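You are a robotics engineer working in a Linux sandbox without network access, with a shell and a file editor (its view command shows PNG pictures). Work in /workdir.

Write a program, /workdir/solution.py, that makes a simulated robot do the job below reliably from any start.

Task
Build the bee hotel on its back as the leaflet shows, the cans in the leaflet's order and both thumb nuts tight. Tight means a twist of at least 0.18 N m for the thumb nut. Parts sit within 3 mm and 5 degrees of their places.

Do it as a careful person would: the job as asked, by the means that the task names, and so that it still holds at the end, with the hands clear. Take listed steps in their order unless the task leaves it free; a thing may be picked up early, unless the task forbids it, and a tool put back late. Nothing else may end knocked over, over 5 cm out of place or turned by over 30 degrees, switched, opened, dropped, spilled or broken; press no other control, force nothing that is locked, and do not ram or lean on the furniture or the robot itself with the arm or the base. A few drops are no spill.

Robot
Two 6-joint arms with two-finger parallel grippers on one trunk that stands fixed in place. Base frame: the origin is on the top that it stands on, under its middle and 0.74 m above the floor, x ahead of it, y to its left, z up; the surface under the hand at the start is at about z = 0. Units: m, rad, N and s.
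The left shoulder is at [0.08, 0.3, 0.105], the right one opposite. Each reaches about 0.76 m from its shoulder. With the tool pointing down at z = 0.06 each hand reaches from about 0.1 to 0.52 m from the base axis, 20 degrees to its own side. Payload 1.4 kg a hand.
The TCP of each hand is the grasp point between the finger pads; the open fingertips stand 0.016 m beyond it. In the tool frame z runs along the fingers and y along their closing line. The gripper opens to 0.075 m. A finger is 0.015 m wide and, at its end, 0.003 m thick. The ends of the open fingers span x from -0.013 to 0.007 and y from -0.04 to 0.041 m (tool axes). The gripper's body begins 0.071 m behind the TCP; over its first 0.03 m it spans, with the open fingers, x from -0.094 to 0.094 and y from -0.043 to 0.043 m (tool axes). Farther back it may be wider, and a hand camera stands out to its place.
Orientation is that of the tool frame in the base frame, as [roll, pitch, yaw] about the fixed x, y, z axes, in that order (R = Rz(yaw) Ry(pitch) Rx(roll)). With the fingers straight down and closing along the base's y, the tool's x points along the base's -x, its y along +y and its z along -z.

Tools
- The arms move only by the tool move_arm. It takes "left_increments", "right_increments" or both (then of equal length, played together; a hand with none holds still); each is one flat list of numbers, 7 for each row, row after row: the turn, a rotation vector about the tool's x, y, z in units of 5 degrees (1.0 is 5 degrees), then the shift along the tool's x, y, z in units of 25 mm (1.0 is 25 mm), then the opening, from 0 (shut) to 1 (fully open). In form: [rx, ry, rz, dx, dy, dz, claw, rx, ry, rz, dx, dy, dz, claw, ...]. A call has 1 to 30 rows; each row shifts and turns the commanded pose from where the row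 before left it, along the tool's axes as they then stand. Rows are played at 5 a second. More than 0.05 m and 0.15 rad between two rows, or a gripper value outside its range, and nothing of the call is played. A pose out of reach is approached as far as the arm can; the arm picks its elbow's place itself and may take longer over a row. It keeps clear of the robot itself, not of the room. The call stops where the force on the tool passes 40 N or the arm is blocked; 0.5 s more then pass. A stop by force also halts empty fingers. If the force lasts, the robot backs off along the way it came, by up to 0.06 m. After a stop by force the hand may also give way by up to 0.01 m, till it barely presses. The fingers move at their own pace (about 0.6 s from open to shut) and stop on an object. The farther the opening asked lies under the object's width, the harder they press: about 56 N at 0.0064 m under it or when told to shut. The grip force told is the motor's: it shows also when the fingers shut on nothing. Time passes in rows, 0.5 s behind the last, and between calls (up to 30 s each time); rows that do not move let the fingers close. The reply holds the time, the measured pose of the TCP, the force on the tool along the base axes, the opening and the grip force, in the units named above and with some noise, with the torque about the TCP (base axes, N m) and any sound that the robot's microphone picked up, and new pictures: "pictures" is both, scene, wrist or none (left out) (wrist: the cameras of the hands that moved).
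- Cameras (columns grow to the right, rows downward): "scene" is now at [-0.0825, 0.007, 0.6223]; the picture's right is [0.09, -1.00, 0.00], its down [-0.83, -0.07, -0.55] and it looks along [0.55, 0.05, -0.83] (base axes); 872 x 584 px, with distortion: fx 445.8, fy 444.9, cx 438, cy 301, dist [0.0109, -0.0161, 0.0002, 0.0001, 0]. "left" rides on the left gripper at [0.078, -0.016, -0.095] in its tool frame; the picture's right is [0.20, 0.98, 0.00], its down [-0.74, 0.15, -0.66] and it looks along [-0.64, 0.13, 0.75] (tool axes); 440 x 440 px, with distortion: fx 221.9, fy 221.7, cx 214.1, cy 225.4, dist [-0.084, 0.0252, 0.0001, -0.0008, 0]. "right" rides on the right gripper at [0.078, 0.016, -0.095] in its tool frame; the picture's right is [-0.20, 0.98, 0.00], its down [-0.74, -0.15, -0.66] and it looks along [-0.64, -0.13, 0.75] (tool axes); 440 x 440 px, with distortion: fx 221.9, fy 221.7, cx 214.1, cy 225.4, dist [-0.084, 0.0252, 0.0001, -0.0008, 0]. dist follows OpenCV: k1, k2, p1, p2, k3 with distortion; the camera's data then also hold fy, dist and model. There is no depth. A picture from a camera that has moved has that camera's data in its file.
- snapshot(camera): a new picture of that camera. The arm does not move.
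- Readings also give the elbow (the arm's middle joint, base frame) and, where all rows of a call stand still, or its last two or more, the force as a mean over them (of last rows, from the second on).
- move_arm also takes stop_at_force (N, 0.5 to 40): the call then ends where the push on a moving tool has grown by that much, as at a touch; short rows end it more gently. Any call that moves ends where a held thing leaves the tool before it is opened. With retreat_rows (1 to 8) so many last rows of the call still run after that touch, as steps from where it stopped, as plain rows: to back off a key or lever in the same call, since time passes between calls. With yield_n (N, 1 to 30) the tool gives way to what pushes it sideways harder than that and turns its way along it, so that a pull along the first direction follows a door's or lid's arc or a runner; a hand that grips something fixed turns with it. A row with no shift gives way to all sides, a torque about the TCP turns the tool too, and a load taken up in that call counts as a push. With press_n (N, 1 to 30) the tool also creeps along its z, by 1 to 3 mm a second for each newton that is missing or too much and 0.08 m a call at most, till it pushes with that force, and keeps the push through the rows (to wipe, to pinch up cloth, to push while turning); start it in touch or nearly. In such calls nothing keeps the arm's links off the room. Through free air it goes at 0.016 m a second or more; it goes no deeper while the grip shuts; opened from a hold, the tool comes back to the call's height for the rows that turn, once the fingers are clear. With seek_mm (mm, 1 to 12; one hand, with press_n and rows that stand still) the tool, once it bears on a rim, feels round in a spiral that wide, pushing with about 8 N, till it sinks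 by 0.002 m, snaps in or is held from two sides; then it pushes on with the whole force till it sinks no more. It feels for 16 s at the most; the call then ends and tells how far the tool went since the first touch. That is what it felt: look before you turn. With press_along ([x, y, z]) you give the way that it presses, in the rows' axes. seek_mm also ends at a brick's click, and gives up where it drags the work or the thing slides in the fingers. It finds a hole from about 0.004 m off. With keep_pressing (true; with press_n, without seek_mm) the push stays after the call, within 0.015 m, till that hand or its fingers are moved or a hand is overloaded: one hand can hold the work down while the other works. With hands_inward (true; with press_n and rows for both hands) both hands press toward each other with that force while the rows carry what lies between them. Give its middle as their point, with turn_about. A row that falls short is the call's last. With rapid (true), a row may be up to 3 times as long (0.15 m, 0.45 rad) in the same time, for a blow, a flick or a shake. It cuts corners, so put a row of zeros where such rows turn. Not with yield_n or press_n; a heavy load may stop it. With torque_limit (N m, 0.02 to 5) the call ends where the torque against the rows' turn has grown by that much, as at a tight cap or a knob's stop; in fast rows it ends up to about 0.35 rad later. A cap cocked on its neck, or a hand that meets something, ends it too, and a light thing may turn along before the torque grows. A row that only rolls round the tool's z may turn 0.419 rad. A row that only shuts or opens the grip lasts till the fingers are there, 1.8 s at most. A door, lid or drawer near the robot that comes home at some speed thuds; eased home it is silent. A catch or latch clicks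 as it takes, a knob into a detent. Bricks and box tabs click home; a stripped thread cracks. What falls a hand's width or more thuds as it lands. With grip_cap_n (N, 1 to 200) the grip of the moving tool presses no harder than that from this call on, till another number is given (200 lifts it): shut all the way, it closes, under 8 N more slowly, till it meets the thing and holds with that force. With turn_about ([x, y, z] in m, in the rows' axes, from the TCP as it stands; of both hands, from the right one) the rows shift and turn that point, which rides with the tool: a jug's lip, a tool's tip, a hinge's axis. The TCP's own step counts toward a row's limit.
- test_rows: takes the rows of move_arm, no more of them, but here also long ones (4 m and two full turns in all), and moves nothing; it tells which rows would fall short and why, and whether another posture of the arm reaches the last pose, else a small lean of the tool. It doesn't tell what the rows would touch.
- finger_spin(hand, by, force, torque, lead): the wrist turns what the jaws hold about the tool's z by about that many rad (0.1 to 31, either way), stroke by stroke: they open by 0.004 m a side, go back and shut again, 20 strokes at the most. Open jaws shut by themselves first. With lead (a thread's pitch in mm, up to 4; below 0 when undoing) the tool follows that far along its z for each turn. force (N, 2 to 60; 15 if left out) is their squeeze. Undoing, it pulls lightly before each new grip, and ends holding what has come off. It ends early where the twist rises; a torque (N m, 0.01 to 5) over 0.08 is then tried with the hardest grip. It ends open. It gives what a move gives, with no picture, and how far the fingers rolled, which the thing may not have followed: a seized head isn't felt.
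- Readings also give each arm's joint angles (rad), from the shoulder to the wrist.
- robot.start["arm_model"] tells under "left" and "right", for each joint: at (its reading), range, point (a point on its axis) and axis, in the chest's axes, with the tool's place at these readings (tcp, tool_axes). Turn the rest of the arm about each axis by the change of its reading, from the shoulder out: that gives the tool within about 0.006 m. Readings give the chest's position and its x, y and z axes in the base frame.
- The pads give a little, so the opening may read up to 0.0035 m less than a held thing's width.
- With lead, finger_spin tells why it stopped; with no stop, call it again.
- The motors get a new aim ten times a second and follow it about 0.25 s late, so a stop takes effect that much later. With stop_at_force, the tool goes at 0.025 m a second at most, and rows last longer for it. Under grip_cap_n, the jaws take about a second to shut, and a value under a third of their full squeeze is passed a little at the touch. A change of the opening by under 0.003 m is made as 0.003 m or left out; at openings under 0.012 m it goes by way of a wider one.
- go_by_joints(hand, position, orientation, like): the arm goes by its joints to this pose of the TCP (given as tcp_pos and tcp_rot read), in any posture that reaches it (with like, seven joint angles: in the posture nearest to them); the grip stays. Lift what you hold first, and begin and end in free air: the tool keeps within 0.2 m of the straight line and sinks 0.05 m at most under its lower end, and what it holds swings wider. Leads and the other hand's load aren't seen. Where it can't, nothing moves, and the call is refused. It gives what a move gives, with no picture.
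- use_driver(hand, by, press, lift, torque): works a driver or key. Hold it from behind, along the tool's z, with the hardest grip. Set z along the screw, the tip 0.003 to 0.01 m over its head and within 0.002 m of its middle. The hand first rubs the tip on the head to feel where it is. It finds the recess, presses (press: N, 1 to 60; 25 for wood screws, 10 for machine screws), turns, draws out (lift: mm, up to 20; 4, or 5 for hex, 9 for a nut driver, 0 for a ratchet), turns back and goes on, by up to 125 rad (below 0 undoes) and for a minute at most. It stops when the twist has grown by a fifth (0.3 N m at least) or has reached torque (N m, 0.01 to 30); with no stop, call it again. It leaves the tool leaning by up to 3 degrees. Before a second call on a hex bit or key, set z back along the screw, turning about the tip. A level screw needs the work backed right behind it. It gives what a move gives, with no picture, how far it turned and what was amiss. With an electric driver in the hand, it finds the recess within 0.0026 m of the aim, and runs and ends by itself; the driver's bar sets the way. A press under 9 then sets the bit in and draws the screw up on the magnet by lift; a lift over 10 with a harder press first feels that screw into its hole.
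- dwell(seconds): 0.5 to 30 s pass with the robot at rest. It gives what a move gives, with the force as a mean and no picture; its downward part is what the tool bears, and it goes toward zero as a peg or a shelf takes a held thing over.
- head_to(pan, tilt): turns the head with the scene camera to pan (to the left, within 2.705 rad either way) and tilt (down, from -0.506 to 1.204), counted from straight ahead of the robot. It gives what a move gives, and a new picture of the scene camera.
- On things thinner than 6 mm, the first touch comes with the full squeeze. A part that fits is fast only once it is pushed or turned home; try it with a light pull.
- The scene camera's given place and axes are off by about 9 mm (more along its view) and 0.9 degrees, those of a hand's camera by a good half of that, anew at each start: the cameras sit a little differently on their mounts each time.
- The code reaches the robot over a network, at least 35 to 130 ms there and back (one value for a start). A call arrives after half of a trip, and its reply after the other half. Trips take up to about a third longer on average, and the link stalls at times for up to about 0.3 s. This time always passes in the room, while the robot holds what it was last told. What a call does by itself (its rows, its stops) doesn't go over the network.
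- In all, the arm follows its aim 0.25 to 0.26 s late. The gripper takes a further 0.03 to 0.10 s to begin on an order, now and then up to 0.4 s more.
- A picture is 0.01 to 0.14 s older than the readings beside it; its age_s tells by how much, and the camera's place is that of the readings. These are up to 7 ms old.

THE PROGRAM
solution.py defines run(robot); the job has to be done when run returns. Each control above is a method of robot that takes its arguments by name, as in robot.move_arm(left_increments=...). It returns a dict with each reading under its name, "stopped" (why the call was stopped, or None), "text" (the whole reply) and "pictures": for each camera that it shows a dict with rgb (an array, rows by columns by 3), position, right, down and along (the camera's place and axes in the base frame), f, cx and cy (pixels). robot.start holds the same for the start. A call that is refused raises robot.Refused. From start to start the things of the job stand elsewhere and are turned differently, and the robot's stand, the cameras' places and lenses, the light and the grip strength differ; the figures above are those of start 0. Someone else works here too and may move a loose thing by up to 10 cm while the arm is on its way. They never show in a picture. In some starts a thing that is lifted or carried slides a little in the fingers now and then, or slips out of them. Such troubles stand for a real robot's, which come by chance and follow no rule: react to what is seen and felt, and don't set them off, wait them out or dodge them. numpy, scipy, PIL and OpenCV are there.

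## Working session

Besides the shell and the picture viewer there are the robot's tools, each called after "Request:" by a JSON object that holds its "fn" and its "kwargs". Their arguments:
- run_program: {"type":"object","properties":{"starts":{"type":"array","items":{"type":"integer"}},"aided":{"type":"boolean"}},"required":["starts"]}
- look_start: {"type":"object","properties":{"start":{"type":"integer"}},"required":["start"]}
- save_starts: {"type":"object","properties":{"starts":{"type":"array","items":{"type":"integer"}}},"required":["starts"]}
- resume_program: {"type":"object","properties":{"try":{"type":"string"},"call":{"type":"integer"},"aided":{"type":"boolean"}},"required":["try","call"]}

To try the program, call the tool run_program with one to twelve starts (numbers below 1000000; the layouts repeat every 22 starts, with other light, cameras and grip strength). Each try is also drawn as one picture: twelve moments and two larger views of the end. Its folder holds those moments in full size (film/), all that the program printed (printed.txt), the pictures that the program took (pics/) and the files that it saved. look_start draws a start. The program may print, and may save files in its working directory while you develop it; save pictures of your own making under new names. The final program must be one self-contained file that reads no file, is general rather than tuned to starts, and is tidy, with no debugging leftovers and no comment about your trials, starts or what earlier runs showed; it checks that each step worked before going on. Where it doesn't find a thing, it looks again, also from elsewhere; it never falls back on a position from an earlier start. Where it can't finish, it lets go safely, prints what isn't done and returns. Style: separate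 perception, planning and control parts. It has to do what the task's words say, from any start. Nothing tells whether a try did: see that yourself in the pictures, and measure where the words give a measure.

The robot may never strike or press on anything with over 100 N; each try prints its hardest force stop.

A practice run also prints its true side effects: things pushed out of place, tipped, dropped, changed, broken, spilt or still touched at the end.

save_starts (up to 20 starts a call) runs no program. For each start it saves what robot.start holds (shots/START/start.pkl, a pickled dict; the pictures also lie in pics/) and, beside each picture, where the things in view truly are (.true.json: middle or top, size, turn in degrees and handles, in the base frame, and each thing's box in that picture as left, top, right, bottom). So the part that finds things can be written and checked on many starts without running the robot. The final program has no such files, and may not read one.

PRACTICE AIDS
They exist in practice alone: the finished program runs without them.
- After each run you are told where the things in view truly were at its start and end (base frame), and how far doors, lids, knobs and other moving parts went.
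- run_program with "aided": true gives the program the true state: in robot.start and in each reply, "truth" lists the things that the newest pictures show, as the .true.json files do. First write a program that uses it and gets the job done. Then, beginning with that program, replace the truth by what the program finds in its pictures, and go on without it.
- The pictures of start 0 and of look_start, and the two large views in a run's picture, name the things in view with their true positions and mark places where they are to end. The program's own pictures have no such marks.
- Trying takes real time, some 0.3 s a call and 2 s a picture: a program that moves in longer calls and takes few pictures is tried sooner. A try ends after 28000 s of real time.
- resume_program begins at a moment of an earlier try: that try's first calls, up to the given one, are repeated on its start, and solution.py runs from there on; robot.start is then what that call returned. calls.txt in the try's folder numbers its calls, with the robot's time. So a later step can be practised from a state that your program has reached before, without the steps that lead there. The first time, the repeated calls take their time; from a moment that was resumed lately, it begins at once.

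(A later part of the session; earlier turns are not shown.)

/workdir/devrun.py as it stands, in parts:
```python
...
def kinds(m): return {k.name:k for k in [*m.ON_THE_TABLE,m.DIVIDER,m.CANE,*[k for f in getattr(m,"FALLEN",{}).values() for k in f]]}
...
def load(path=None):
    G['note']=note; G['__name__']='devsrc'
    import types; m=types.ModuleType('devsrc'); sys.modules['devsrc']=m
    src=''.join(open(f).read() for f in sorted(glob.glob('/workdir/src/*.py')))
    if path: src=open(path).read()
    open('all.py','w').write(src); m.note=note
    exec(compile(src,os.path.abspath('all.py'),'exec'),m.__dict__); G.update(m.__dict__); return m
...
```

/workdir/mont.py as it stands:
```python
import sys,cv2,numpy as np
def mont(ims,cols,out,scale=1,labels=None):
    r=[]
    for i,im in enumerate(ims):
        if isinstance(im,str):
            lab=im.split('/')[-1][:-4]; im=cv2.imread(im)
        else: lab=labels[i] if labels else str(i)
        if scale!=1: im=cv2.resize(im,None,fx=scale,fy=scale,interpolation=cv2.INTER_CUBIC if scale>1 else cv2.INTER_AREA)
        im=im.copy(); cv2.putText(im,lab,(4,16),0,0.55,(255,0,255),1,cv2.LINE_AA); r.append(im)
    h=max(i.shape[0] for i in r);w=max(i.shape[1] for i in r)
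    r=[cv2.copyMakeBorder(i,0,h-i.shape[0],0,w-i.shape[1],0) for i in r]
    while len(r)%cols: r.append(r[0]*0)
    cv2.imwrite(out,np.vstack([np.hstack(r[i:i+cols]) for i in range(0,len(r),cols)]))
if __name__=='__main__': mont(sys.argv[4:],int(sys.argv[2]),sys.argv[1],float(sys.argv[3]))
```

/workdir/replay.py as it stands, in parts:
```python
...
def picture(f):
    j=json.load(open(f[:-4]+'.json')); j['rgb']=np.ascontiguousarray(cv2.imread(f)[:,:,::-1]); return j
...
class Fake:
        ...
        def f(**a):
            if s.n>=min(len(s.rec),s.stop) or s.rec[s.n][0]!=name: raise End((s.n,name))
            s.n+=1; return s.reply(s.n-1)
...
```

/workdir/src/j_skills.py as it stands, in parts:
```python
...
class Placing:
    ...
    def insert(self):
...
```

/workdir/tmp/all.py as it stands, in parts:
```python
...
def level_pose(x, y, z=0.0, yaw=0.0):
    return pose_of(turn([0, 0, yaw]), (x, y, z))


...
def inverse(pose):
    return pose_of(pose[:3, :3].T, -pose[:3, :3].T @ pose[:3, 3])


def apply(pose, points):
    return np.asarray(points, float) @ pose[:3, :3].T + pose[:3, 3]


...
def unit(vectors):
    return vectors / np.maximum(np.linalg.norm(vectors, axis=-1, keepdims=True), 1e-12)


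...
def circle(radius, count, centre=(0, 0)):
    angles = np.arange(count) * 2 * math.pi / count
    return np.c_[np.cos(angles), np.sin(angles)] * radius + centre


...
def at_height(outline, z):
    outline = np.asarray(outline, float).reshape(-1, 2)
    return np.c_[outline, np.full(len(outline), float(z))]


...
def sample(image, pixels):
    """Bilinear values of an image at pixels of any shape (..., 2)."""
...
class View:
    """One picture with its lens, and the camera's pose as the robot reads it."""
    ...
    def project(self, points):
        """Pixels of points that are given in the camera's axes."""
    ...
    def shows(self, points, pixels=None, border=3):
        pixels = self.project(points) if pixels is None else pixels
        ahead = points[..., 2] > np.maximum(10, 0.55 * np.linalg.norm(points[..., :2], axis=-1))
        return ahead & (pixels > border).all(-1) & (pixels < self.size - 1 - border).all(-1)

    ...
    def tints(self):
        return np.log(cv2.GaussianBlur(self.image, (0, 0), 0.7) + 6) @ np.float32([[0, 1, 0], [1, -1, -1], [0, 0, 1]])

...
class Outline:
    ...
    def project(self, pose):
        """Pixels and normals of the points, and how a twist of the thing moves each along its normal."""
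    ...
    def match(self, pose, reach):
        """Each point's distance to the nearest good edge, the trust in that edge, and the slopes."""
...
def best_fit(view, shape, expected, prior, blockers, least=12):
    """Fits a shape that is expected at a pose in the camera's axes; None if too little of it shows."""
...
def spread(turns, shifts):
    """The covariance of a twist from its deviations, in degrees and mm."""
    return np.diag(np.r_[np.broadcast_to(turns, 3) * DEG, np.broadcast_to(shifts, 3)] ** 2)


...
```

```bash
cd /workdir; cat > tmp/ends.py <<'E'
import sys,glob,os,re,pickle; sys.path.insert(0,'/workdir'); os.chdir('/workdir/tmp')
import devrun,cv2; from devrun import np
from replay import Fake,picture
from mont import mont
m=devrun.load(); out=[]; K=devrun.kinds(m)
for run in ['031_start13','031_start15','032_start13','032_start15','032_start2']:
    rb=Fake(run,0)
    for l in open(f'/workdir/runs/{run}/log.txt'):
        g=re.match(r'\s*(\d+) .*(?:pick ((?:fallen |upturned )?(?:\w+ can|cork)) (left|right) \[\w+\]|shot (left|right) (\w+ (?:\w+ can|cork))) \((\S+) (\S+) \S+ y(\S+)',l)
        if not g: continue
        kind=K[g[2] or g[5]]; v=m.View(g[3] or g[4],picture(rb.pics[int(g[1])-1])); x,y,yaw=map(float,g.groups()[5:])
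        v.table_tint=np.median(v.tints[40:200,100:340].reshape(-1,3),0)
        e=m.inverse(v.read_pose)@m.level_pose(x,y,0,np.radians(yaw)); f=m.best_fit(v,kind.shape,e,m.spread(2,7),[])
        if not f or f.score<.55: continue
        P=f.pose; k=kind
        while k.righted: P=P@k.quarter; k=k.righted
        eye=m.inverse(P)[:3,3]; z=k.height if eye[2]>k.height/2 else 0
        cos=abs(m.unit(eye-z*m.UP)[2])*(1 if eye[2]>k.height or eye[2]<0 else -1)
        if cos<.2: continue
        pts=m.apply(P,m.at_height(np.vstack([m.circle(r*k.width/2,16) for r in(.05,.15,.3,.45,.6)]),z)); px=v.project(pts)
        if not v.shows(pts).all(): continue
        b=m.sample(v.tints,px)[:,0]; c=px.mean(0).astype(int).clip(30,409); im=(255*(v.rgb[c[1]-30:c[1]+30,c[0]-30:c[0]+30,::-1]/255.)**.75).astype(np.uint8)
        out.append((np.percentile(b,70)-np.percentile(b,8),cos,im))
out.sort(key=lambda o:o[0]); print(len(out))
mont([o[2] for o in out],14,'/workdir/tmp/a.png',2,['%.2f c%.1f'%o[:2] for o in out])
E
python3 tmp/ends.py
```

```text
80
```

View /workdir/tmp/a.png

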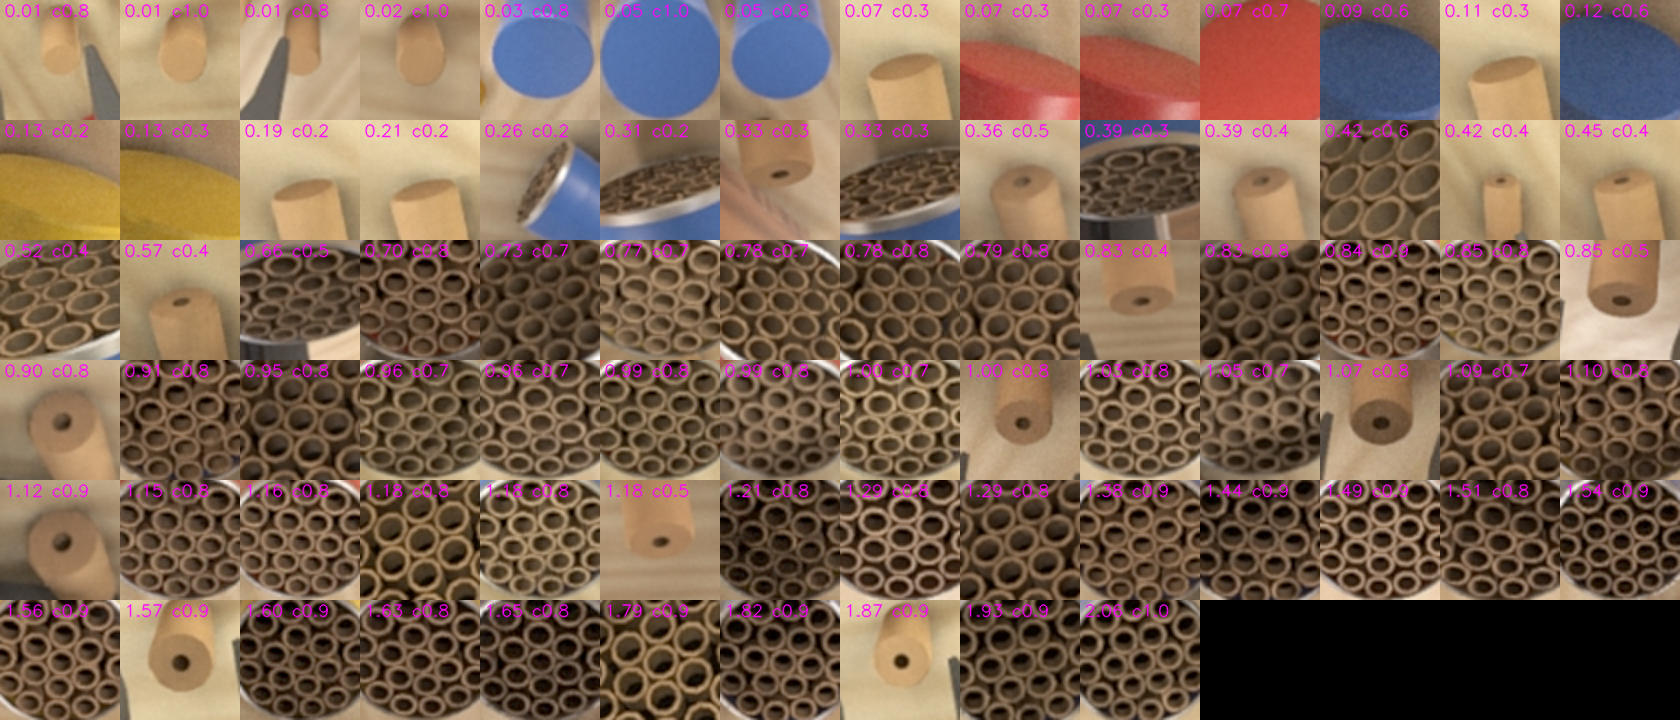

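```bash
cd /workdir && wc -l src/* && cat solution.py | head -60 && cat tmp/ends.py
```

```text
   146 src/a_geometry.py
   111 src/b_shape.py
   277 src/b_things.py
    80 src/c_linkage.py
   225 src/d_view.py
    79 src/e_search.py
   179 src/f_world.py
   356 src/g_scene.py
   359 src/h_plan.py
   143 src/i_control.py
   364 src/j_skills.py
   181 src/k_job.py
  2500 total
import sys; sys.path.insert(0,'/workdir')
import devrun, traceback, numpy as np
def run(robot):
    m=devrun.load(); L=devrun.L
    try:
        job=m.Job(robot); w=job.world; job.survey(); job.lay_out_steps()
        devrun.droppy(m,{k.name:1 for k in m.FALLEN},int(robot.start['left_tcp_pos'][0]*1e6))
        for kind,seats in [job.steps[i] for i in (3,4,5,6,7)]:
            try: job.persist(lambda: job.bring(kind,[s for s in seats if not s.part]),lambda: any(s.part for s in seats),3)
            except m.Stuck as e:
                L.w('SETBACK stuck',e); w.lost.clear(); m.ON_THE_TABLE=tuple(k for k in m.ON_THE_TABLE if k is not kind); job.withdraw()
    except Exception: print(traceback.format_exc(-3,False)[-700:])
    devrun.finish()
import sys,glob,os,re,pickle; sys.path.insert(0,'/workdir'); os.chdir('/workdir/tmp')
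import devrun,cv2; from devrun import np
from replay import Fake,picture
from mont import mont
m=devrun.load(); out=[]; K=devrun.kinds(m)
for run in ['031_start13','031_start15','032_start13','032_start15','032_start2']:
    rb=Fake(run,0)
    for l in open(f'/workdir/runs/{run}/log.txt'):
        g=re.match(r'\s*(\d+) .*(?:pick ((?:fallen |upturned )?(?:\w+ can|cork)) (left|right) \[\w+\]|shot (left|right) (\w+ (?:\w+ can|cork))) \((\S+) (\S+) \S+ y(\S+)',l)
        if not g: continue
        kind=K[g[2] or g[5]]; v=m.View(g[3] or g[4],picture(rb.pics[int(g[1])-1])); x,y,yaw=map(float,g.groups()[5:])
        v.table_tint=np.median(v.tints[40:200,100:340].reshape(-1,3),0)
        e=m.inverse(v.read_pose)@m.level_pose(x,y,0,np.radians(yaw)); f=m.best_fit(v,kind.shape,e,m.spread(2,7),[])
        if not f or f.score<.55: continue
        P=f.pose; k=kind
        while k.righted: P=P@k.quarter; k=k.righted
        eye=m.inverse(P)[:3,3]; z=k.height if eye[2]>k.height/2 else 0
        cos=abs(m.unit(eye-z*m.UP)[2])*(1 if eye[2]>k.height or eye[2]<0 else -1)
        if cos<.2: continue
        pts=m.apply(P,m.at_height(np.vstack([m.circle(r*k.width/2,16) for r in(.05,.15,.3,.45,.6)]),z)); px=v.project(pts)
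        if not v.shows(pts).all(): continue
        b=m.sample(v.tints,px)[:,0]; c=px.mean(0).astype(int).clip(30,409); im=(255*(v.rgb[c[1]-30:c[1]+30,c[0]-30:c[0]+30,::-1]/255.)**.75).astype(np.uint8)
        out.append((np.percentile(b,70)-np.percentile(b,8),cos,im))
out.sort(key=lambda o:o[0]); print(len(out))
mont([o[2] for o in out],14,'/workdir/tmp/a.png',2,['%.2f c%.1f'%o[:2] for o in out])
```

```bash
cd /workdir && cat src/g_scene.py
```

```text
# ======================================================================================
# Perception: the things on the table, kept up to date from every picture
# ======================================================================================

TABLE_AREA = (-20, 650, -750, 850)
PICTURE_FLOOR = spread(0.06, 0.15)


def read_pose(reply, hand):
    rotation = Rotation.from_euler("xyz", reply[f"{hand}_tcp_rot"]).as_matrix()
    return pose_of(rotation, np.array(reply[f"{hand}_tcp_pos"]) * 1000)


class Thing(Node):
    def __init__(self, belief, kind, parent, local, covariance):
        super().__init__(belief, parent, local, covariance)
        self.kind, self.fitted, self.has_fallen = kind, False, False

    def top(self):
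        return apply(self.pose(), self.kind.height * UP)

    def at_pinch(self, covariance):
        """A held thing's covariance, from one that is given at the fingertips in the tool's axes."""
        slopes = adjoint(inverse(self.local) @ pose_of(None, 10 * UP))
        return slopes @ covariance @ slopes.T

    def leeway(self):
        """The covariance of a small, unnoticed move: in the fingers, in its seat or over the table."""
        if isinstance(self.parent, Tool):
            return self.at_pinch(spread((0.1, 3, 0.1), (1.5, 0.1, 2)))
        if self.parent:
            return spread((1.5, 1.5, 0.7 if self.kind.period else 0.01), (1, 1, 2.5))
        return spread((0.01, 0.01, 2 if self.kind.period else 0.01), (4, 4, 0.01))

    def lineage(self):
        """What stands on the table and carries this thing, what is between them, and the thing itself."""
        return [*self.parent.lineage(), self] if isinstance(self.parent, Thing) else [self]

    def sunk(self):
        """How deep it stands in its holder."""
        return max(0.0, self.parent.top()[2] - self.pose()[2, 3]) if isinstance(self.parent, Thing) else 0.0


@dataclass
class Sighting:
    kind: Kind
    colour: float
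    fit: Fit
    pose: np.ndarray    # in the base frame

    @property
    def merit(self):
        """By how much it passes the limits for its kind."""
        colour, edges = self.colour - self.kind.least[0], self.fit.score - self.kind.least[1]
        return min(colour + edges, 0.1 + 2 * min(colour, edges))


class World:
    """All that the robot believes about itself and the things."""

    def __init__(self, start):
        self.belief = belief = Belief()
        trunk = Node(belief, None, pose_of(turn([0, -1.1 * DEG, 0]), -2.7 * UP), spread((0.4, 0.7, 0.01), (0.05, 0.05, 3)))
        self.head = Node(belief, None, View("scene", start["pictures"]["scene"]).read_pose, spread(0.05, 0.3))
        self.head_angles = start["head pan, tilt"]
        self.cameras = {"scene": Node(belief, self.head, np.eye(4), spread(0.7, 7))}
        self.tools, self.links, self.tints, self.things, self.lost = {}, {}, {}, [], []
        self.mounts = {hand: inverse(read_pose(start, hand)) @ View(hand, start["pictures"][hand]).read_pose for hand in HANDS}
        for hand, mount in self.mounts.items():
            tool = Tool(belief, Linkage(start, hand), Node(belief, trunk, np.eye(4), spread(0.1, 3)))
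            self.tools[hand], self.links[hand] = tool, arm_solids(tool.linkage)
            self.cameras[hand] = Node(belief, tool, mount, spread(0.4, 4.5))

    def take(self, reply):
        """Takes in the readings of a reply, and gives its pictures."""
        for hand, tool in self.tools.items():
            if f"{hand}_tcp_pos" in reply:
                tool.follow(read_pose(reply, hand), reply[f"{hand}_gripper_width"] * 1000)
        views = {camera: View(camera, picture) for camera, picture in (reply.get("pictures") or {}).items()}
        if "scene" in views and np.abs(views["scene"].read_pose - self.head.local)[:3, :3].max() > 0.02:
            self.head.put(None, views["scene"].read_pose, spread(0.08, 0.5))
        return views

    def is_at_rest(self, view):
        """Whether the camera that took a picture stands where its arm was last read."""
        if view.camera == "scene":
            return True
        tool = self.tools[view.camera]
        twist = twist_between(tool.linkage.forward(tool.reading) @ self.mounts[view.camera], view.read_pose)
        return np.linalg.norm(twist[:3]) < 0.5 * DEG and np.linalg.norm(twist[3:]) < 2.5

    def all_of(self, kind):
        return [thing for thing in self.things if thing.kind.upright is kind]

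    def one(self, kind):
        return next(iter(self.all_of(kind)), None)

    def missing(self):
        kinds = dict.fromkeys([*ON_THE_TABLE, *(part.kind.upright for part in self.lost)])
        return [kind for kind in kinds if len(self.all_of(kind)) < kind.count]

    def blockers(self, camera, without=()):
        """What may hide a thing from a camera: (solid, its pose in the camera's axes, margin)."""
        to_camera = inverse(self.cameras[camera].pose())
        blockers = [(solid, to_camera, 3) for solid in FIXTURES]
        for hand, tool in self.tools.items():
            gripper, pose = gripper_solids(round(tool.opening)), to_camera @ tool.pose()
            if hand == camera:
                blockers += [(solid, pose, 1.2) for solid in gripper[:-1]]
            else:
                frames = to_camera @ tool.root.pose() @ tool.linkage.frames(tool.joints())
                blockers += [(solid, pose, 8) for solid in gripper]
                blockers += [(solid, frames[link], 8) for link, solid in self.links[hand]]
        for thing in self.things:
            if thing not in without:
                pose = to_camera @ thing.pose()
                blockers += [(solid, pose, -0.2) for solid in thing.kind.shape.solids]
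        return blockers

    def fuse(self, origin, node, fit, floor=PICTURE_FLOOR):
        expected, slopes = self.belief.relative(origin, node)
        self.belief.fuse(slopes, floor, fit.information, fit.information @ twist_between(expected, fit.pose) + fit.pull)

    def constrain(self, origin, node, pose, covariance):
        """Takes in what is known without a picture about the pose of node in origin's axes."""
        information = np.linalg.inv(covariance)
        self.fuse(origin, node, Fit(pose, information, np.zeros(6), 1.0, 0.0, 0), np.zeros((6, 6)))

    def grasp(self, hand, part):
        """The fingers have shut on a part: it rides with the tool now, square between them."""
        tool = self.tools[hand]
        part.attach(tool)
        tool.held = part
        self.belief.loosen(part.span, part.at_pinch(spread((1.2, 1.0, 2.0 if part.kind.period else 0.01), (0.6, 1.5, 0.4))))
        grip = inverse(part.local)
        across = unit(grip[:3, 1] * (1, 1, 0))
        x, y, heading = min(part.kind.holds, key=lambda hold: np.linalg.norm(hold[:2] - grip[:2, 3]))
        if part.kind.period:
            face = np.array([-math.sin(heading), math.cos(heading), 0])
            across = face * np.sign(face @ across)
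        squared = turn(np.cross(grip[:3, 1], across)) @ grip[:3, :3]
        grip = pose_of(squared, grip[:3, 3] - across * (across @ (grip[:3, 3] - (x, y, 0))))
        slopes = adjoint(inverse(grip))
        information = slopes.T @ np.diag(1 / np.array([0.5 * DEG, 1e3, 0.3 * DEG if part.kind.period else 1e3, 1e3, 0.5, 1e3]) ** 2) @ slopes
        self.fuse(tool, part, Fit(inverse(grip), information, np.zeros(6), 1.0, 0.0, 0))

    def release(self, hand, owner):
        tool = self.tools[hand]
        part, tool.held = tool.held, None
        part.attach(owner)
        self.belief.loosen(part.span, spread((0.7, 0.7, 0.5 if part.kind.period else 0.01), (0.8, 0.8, 1.5)))

    def lose(self, part):
        """A part has gone, nobody knows where."""
        self.things.remove(part)
        self.lost.append(part)
        part.has_fallen = True
        if isinstance(part.parent, Tool):
            part.parent.held = None

    def count_as_righted(self, part):
        """From now on a fallen part that a hand holds is to be set down with a quarter turn towards standing."""
        options, fingers = part.kind.turns() @ part.kind.quarter, part.local[2, :3]
        part.reframe(options[np.argmin(options[:, :3, 2] @ fingers)])
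        part.kind = part.kind.righted

    def sink(self, nut, depth):
        """A nut has been turned, and should have gone so far down its stud."""
        nut.local = shifted(nut.local, -depth * UP)
        self.belief.loosen(nut.span, spread(0.01, (0.01, 0.01, 0.05 + 0.25 * depth)))

    def settle(self, part, local=None):
        """A part stands flat in its seat, or else on the table."""
        if local is None:
            local = level_pose(*part.local[:2, 3], 0, yaw_of(part.local))
            self.constrain(None, part, local, spread((0.05, 0.05, 100), (100, 100, 0.15)))
        else:
            self.constrain(part.parent, part, local,
                           spread((0.3, 0.3, 0.6 if part.kind.period else 100), (*[part.kind.lead_in / 2] * 2, 0.3)))

    def touch(self, part, owner, point, height):
        """A point of a held part has met something at this height in its owner's axes."""
        self.belief.loosen(part.span, 0.5 * part.leeway())
        pose, slopes = self.belief.relative(owner, part)
        slope = np.r_[np.cross(point, pose[2, :3]), pose[2, :3]] / 0.7
        miss = (height - apply(pose, point)[2]) / 0.7
        self.belief.fuse(slopes, np.zeros((6, 6)), np.outer(slope, slope), slope * miss)

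    def see_fingers(self, view):
        """Learns from its fingers where a hand's camera sits."""
        camera, tool = self.cameras[view.camera], self.tools[view.camera]
        expected, slopes = self.belief.relative(camera, tool)
        floor = spread(0.15, 0.8)
        fit = best_fit(view, finger_shape(view.camera, tool.opening), expected, self.belief.doubt(slopes) + floor, [])
        note("fingers", view, fit)  #dev
        if fit and fit.score > 0.6 and fit.surprise < 30:
            self.fuse(camera, tool, fit, floor)

    def see(self, view, thing, leeways=()):
        """Fits a thing near where it is believed, with more and more leeway if need be. None if it is out of sight."""
        camera, tool, shape = self.cameras[view.camera], self.tools.get(view.camera), thing.kind.shape
        expected, slopes = self.belief.relative(camera, thing)
        floor = PICTURE_FLOOR * (100 if thing.kind is LEAFLET else 1)
        prior, blockers = self.belief.doubt(slopes) + floor, self.blockers(view.camera, [thing])
        fit, granted = best_fit(view, shape, expected, prior, blockers), 0
        if fit is None:
            return None
        note(thing, view, fit, expected)  #dev
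        least = min(0.85 * thing.kind.least[1], 0.47)
        jolt = slopes[:, tool.span] @ tool.JOLT @ slopes[:, tool.span].T if tool else 0
        for leeway in leeways:
            if fit.count >= 30 and (fit.score < (least if thing.parent else 0.62) or fit.surprise > 20):
                looser = best_fit(view, shape, expected, prior + jolt + leeway ** 2 * thing.leeway(), blockers, 30)
                note(thing, view, looser, expected, "loose", leeway)  #dev
                gain = max(0.1, 1.4 / math.sqrt(fit.count)) if thing.parent or fit.score >= least else 0.1
                if looser and looser.score > max(least + 0.03, fit.score + (gain if fit.surprise < 25 else -0.01)):
                    fit, granted = looser, leeway
        if fit.score < least or fit.surprise > 40:
            return False if fit.count >= 30 else None
        if granted:
            self.belief.loosen(thing.span, granted ** 2 * thing.leeway())
            if tool and thing.parent is not tool:
                self.belief.loosen(tool.span, tool.JOLT)
        self.fuse(camera, thing, fit, floor)
        return not (tool and thing.has_fallen and not thing.parent and self.turn_round(view, thing))

    def turn_round(self, view, part):
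        """Swaps the ends of a part on the table if the view shows it the other way round; gives whether it does."""
        forms = [part.kind.upright, *FALLEN.get(part.kind.upright, ())]
        search = self.search_in(view, [part]) if len(forms) == 3 else None
        if not search:
            return False
        other, half_turn = forms[2 - forms.index(part.kind)], level_pose(0, 0, 0, math.pi)
        camera, merits = self.cameras[view.camera].pose(), []
        for kind, pose in ((part.kind, part.pose()), (other, part.pose() @ half_turn)):
            fit = best_fit(view, kind.shape, inverse(camera) @ pose, spread(0.3, (1.5, 1.5, 0.5)), search.blockers, 30)
            merits += [fit.score + search.colour_scores(kind.shape, camera @ fit.pose[None])[0] if fit else math.nan]
        note("ends", part.kind.name, *merits)  #dev
        if merits[1] > merits[0] + 0.1:
            part.reframe(half_turn)
            part.kind = other
            self.belief.loosen(part.span, 0.2 * part.leeway())
        return merits[1] > merits[0] + 0.1

    def see_all(self, view, closely=()):
        """Refines the things on the table, and some others; gives for each whether it is where it is believed."""
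        eye, overview = self.cameras[view.camera].pose()[:3, 3], view.camera == "scene"
        standing = [thing for thing in self.things if thing.parent is None
                    and (overview or thing in closely or np.linalg.norm(thing.top() - eye) < 420)]
        standing.sort(key=lambda thing: -thing.kind.shape.solids[0].radius * (thing.kind is not LEAFLET) - 999 * (thing.kind is FRAME))
        return {thing: self.see(view, thing, (1, 3) if thing in closely else (1,) if overview or thing.kind is FRAME else ())
                for thing in dict.fromkeys([*standing, *closely])}

    def whole_shape(self, kind, thing=None):
        """The shape with what stands in it: now, or at first if the thing is yet to be found."""
        if thing:
            riders = [(other.kind.shape, inverse(thing.pose()) @ other.pose()) for other in self.things if thing in other.lineage()[:-1]]
        else:
            riders = [(part.shape, pose_of(None, place)) for part, place in kind.contents]
        return kind.shape.with_contents(riders) if riders else kind.shape

    def search_in(self, view, without):
        """A search by colours, if this or an earlier picture of its camera has shown the table's colour."""
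        search = Search(view, self.cameras[view.camera].pose(), self.blockers(view.camera, without))
        if view.table_tint is None:
            tint = search.table_tint()
            view.table_tint = self.tints[view.camera] = self.tints.get(view.camera) if tint is None else np.float32(tint)
        return None if view.table_tint is None else search

    def sightings(self, view, kind, thing=None, area=TABLE_AREA):
        """Where a kind of thing seems to stand in a view, best first, leaving out places that are taken."""
        own = [other for other in self.things if thing in other.lineage()]
        search, shape, found = self.search_in(view, own), self.whole_shape(kind, thing), []
        if not search:
            return found
        camera, slopes = self.cameras[view.camera].placed()
        yaws = (-0.6, 0.6) if kind is LEAFLET else (0, kind.period)
        lateral = spread((0.3, 1, 3), (10, 10, 2)) if kind is LEAFLET else spread((0.3, 0.3, 3 if kind.period else 0.01), (4, 4, 0.5))
        for colour, pose in search.candidates(shape, np.eye(4), yaws, area, kind.count + 3):
            if colour > 0.7 * kind.least[0] and self.is_free(shape, pose, own):
                expected = inverse(camera) @ pose
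                prior = lateral + self.belief.doubt(adjoint(inverse(expected)) @ slopes) * np.outer(*[[1, 1, 0, 0, 0, 1]] * 2)
                fit = best_fit(view, shape, expected, prior, search.blockers)
                if fit:
                    found.append(Sighting(kind, colour, fit, camera @ fit.pose))
        note("sightings", view, kind, found)  #dev
        return sorted(found, key=lambda sighting: -sighting.merit)

    def is_free(self, shape, pose, without=()):
        """Whether a shape at this pose keeps out of the other things."""
        cores = apply(pose, [solid.centre for solid in shape.solids]) * (1, 1, 0) + 5 * UP
        others = [(solid, np.eye(4)) for solid in FIXTURES[:2]]
        others += [(solid, thing.pose()) for thing in self.things if thing not in without and thing.kind is not LEAFLET
                   for solid in thing.kind.shape.solids]
        return all(solid.distance(apply(inverse(place), cores)).min() > 6 for solid, place in others)

    def adopt(self, view, sighting, thing=None):
        """Enters a sighting as a new thing, or as the new place of a known one."""
        kind, pose = sighting.kind, level_pose(*sighting.pose[:2, 3], 0, yaw_of(sighting.pose))
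        doubt = spread((0.05, 0.05, 10 if kind.period else 0.01), (30, 30, 0.15))
        if kind is LEAFLET:
            doubt += spread((0, 1, 0), (0, 0, 2))
        thing = thing or next((part for part in self.lost if part.kind.upright is kind.upright), None)
        if thing in self.lost:
            self.lost.remove(thing)
            self.things.append(thing)
        if thing:
            thing.kind = kind
            thing.put(None, pose, doubt)
        else:
            thing = Thing(self.belief, kind, None, pose, doubt)
            self.things += [thing] + [Thing(self.belief, part, thing, pose_of(None, place), spread(0.4, 0.4))
                                      for part, place in kind.contents]
        note("adopt", view, thing, sighting)  #dev
        self.fuse(self.cameras[view.camera], thing, sighting.fit, spread(0.5, 1.5))
        return thing

    def discover(self, view, least_merit):
        """Adds the missing things that a view shows well enough."""
        for kind in self.missing():
            forms = [kind, *FALLEN.get(kind, ())] if any(part.kind.upright is kind for part in self.lost) else [kind]
            sightings = [sighting for form in forms for sighting in self.sightings(view, form)]
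            for sighting in sorted(sightings, key=lambda sighting: -sighting.merit):
                if (sighting.merit > least_merit and len(self.all_of(kind)) < kind.count
                        and self.is_free(sighting.kind.shape, sighting.pose)):
                    self.adopt(view, sighting)

    def find_again(self, view, thing, reach):
        """Searches round the place where a thing has last been."""
        x, y = thing.pose()[:2, 3]
        found = self.sightings(view, thing.kind, thing, (x - reach, x + reach, y - reach, y + reach))
        if found and found[0].merit > 0:
            self.adopt(view, found[0], thing)
        return bool(found and found[0].merit > 0)

    def can_order(self, view):
        """The cans' colours from left to right as the leaflet draws them, if this view shows that."""
        search = Search(view, self.cameras[view.camera].pose(), self.blockers(view.camera, [self.one(LEAFLET)]))
        for area in ((75, 138, 18, 52), (130, 185, 106, 142)):
            places = grid(*area, 1.0).reshape(-1, 2)
            pixels, visible = search.visible(apply(self.one(LEAFLET).pose(), on_leaflet(places)))
            red, green, blue = np.log(sample(view.image, pixels) + 6).T
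            marks = {"red": red - np.maximum(green, blue), "yellow": np.minimum(red, green) - blue, "blue": blue - red}
            if visible.all():
                middles = {}
                for colour, mark in marks.items():
                    best = np.argsort(-mark)[:25]
                    middles[colour] = np.median(places[best, 0])
                order = sorted(middles, key=lambda colour: -middles[colour])
                gaps = -np.diff([middles[colour] for colour in order])
                note("order", view, middles)  #dev
                if gaps.min() > 8 and gaps.max() < 22:
                    return order
        return None
```

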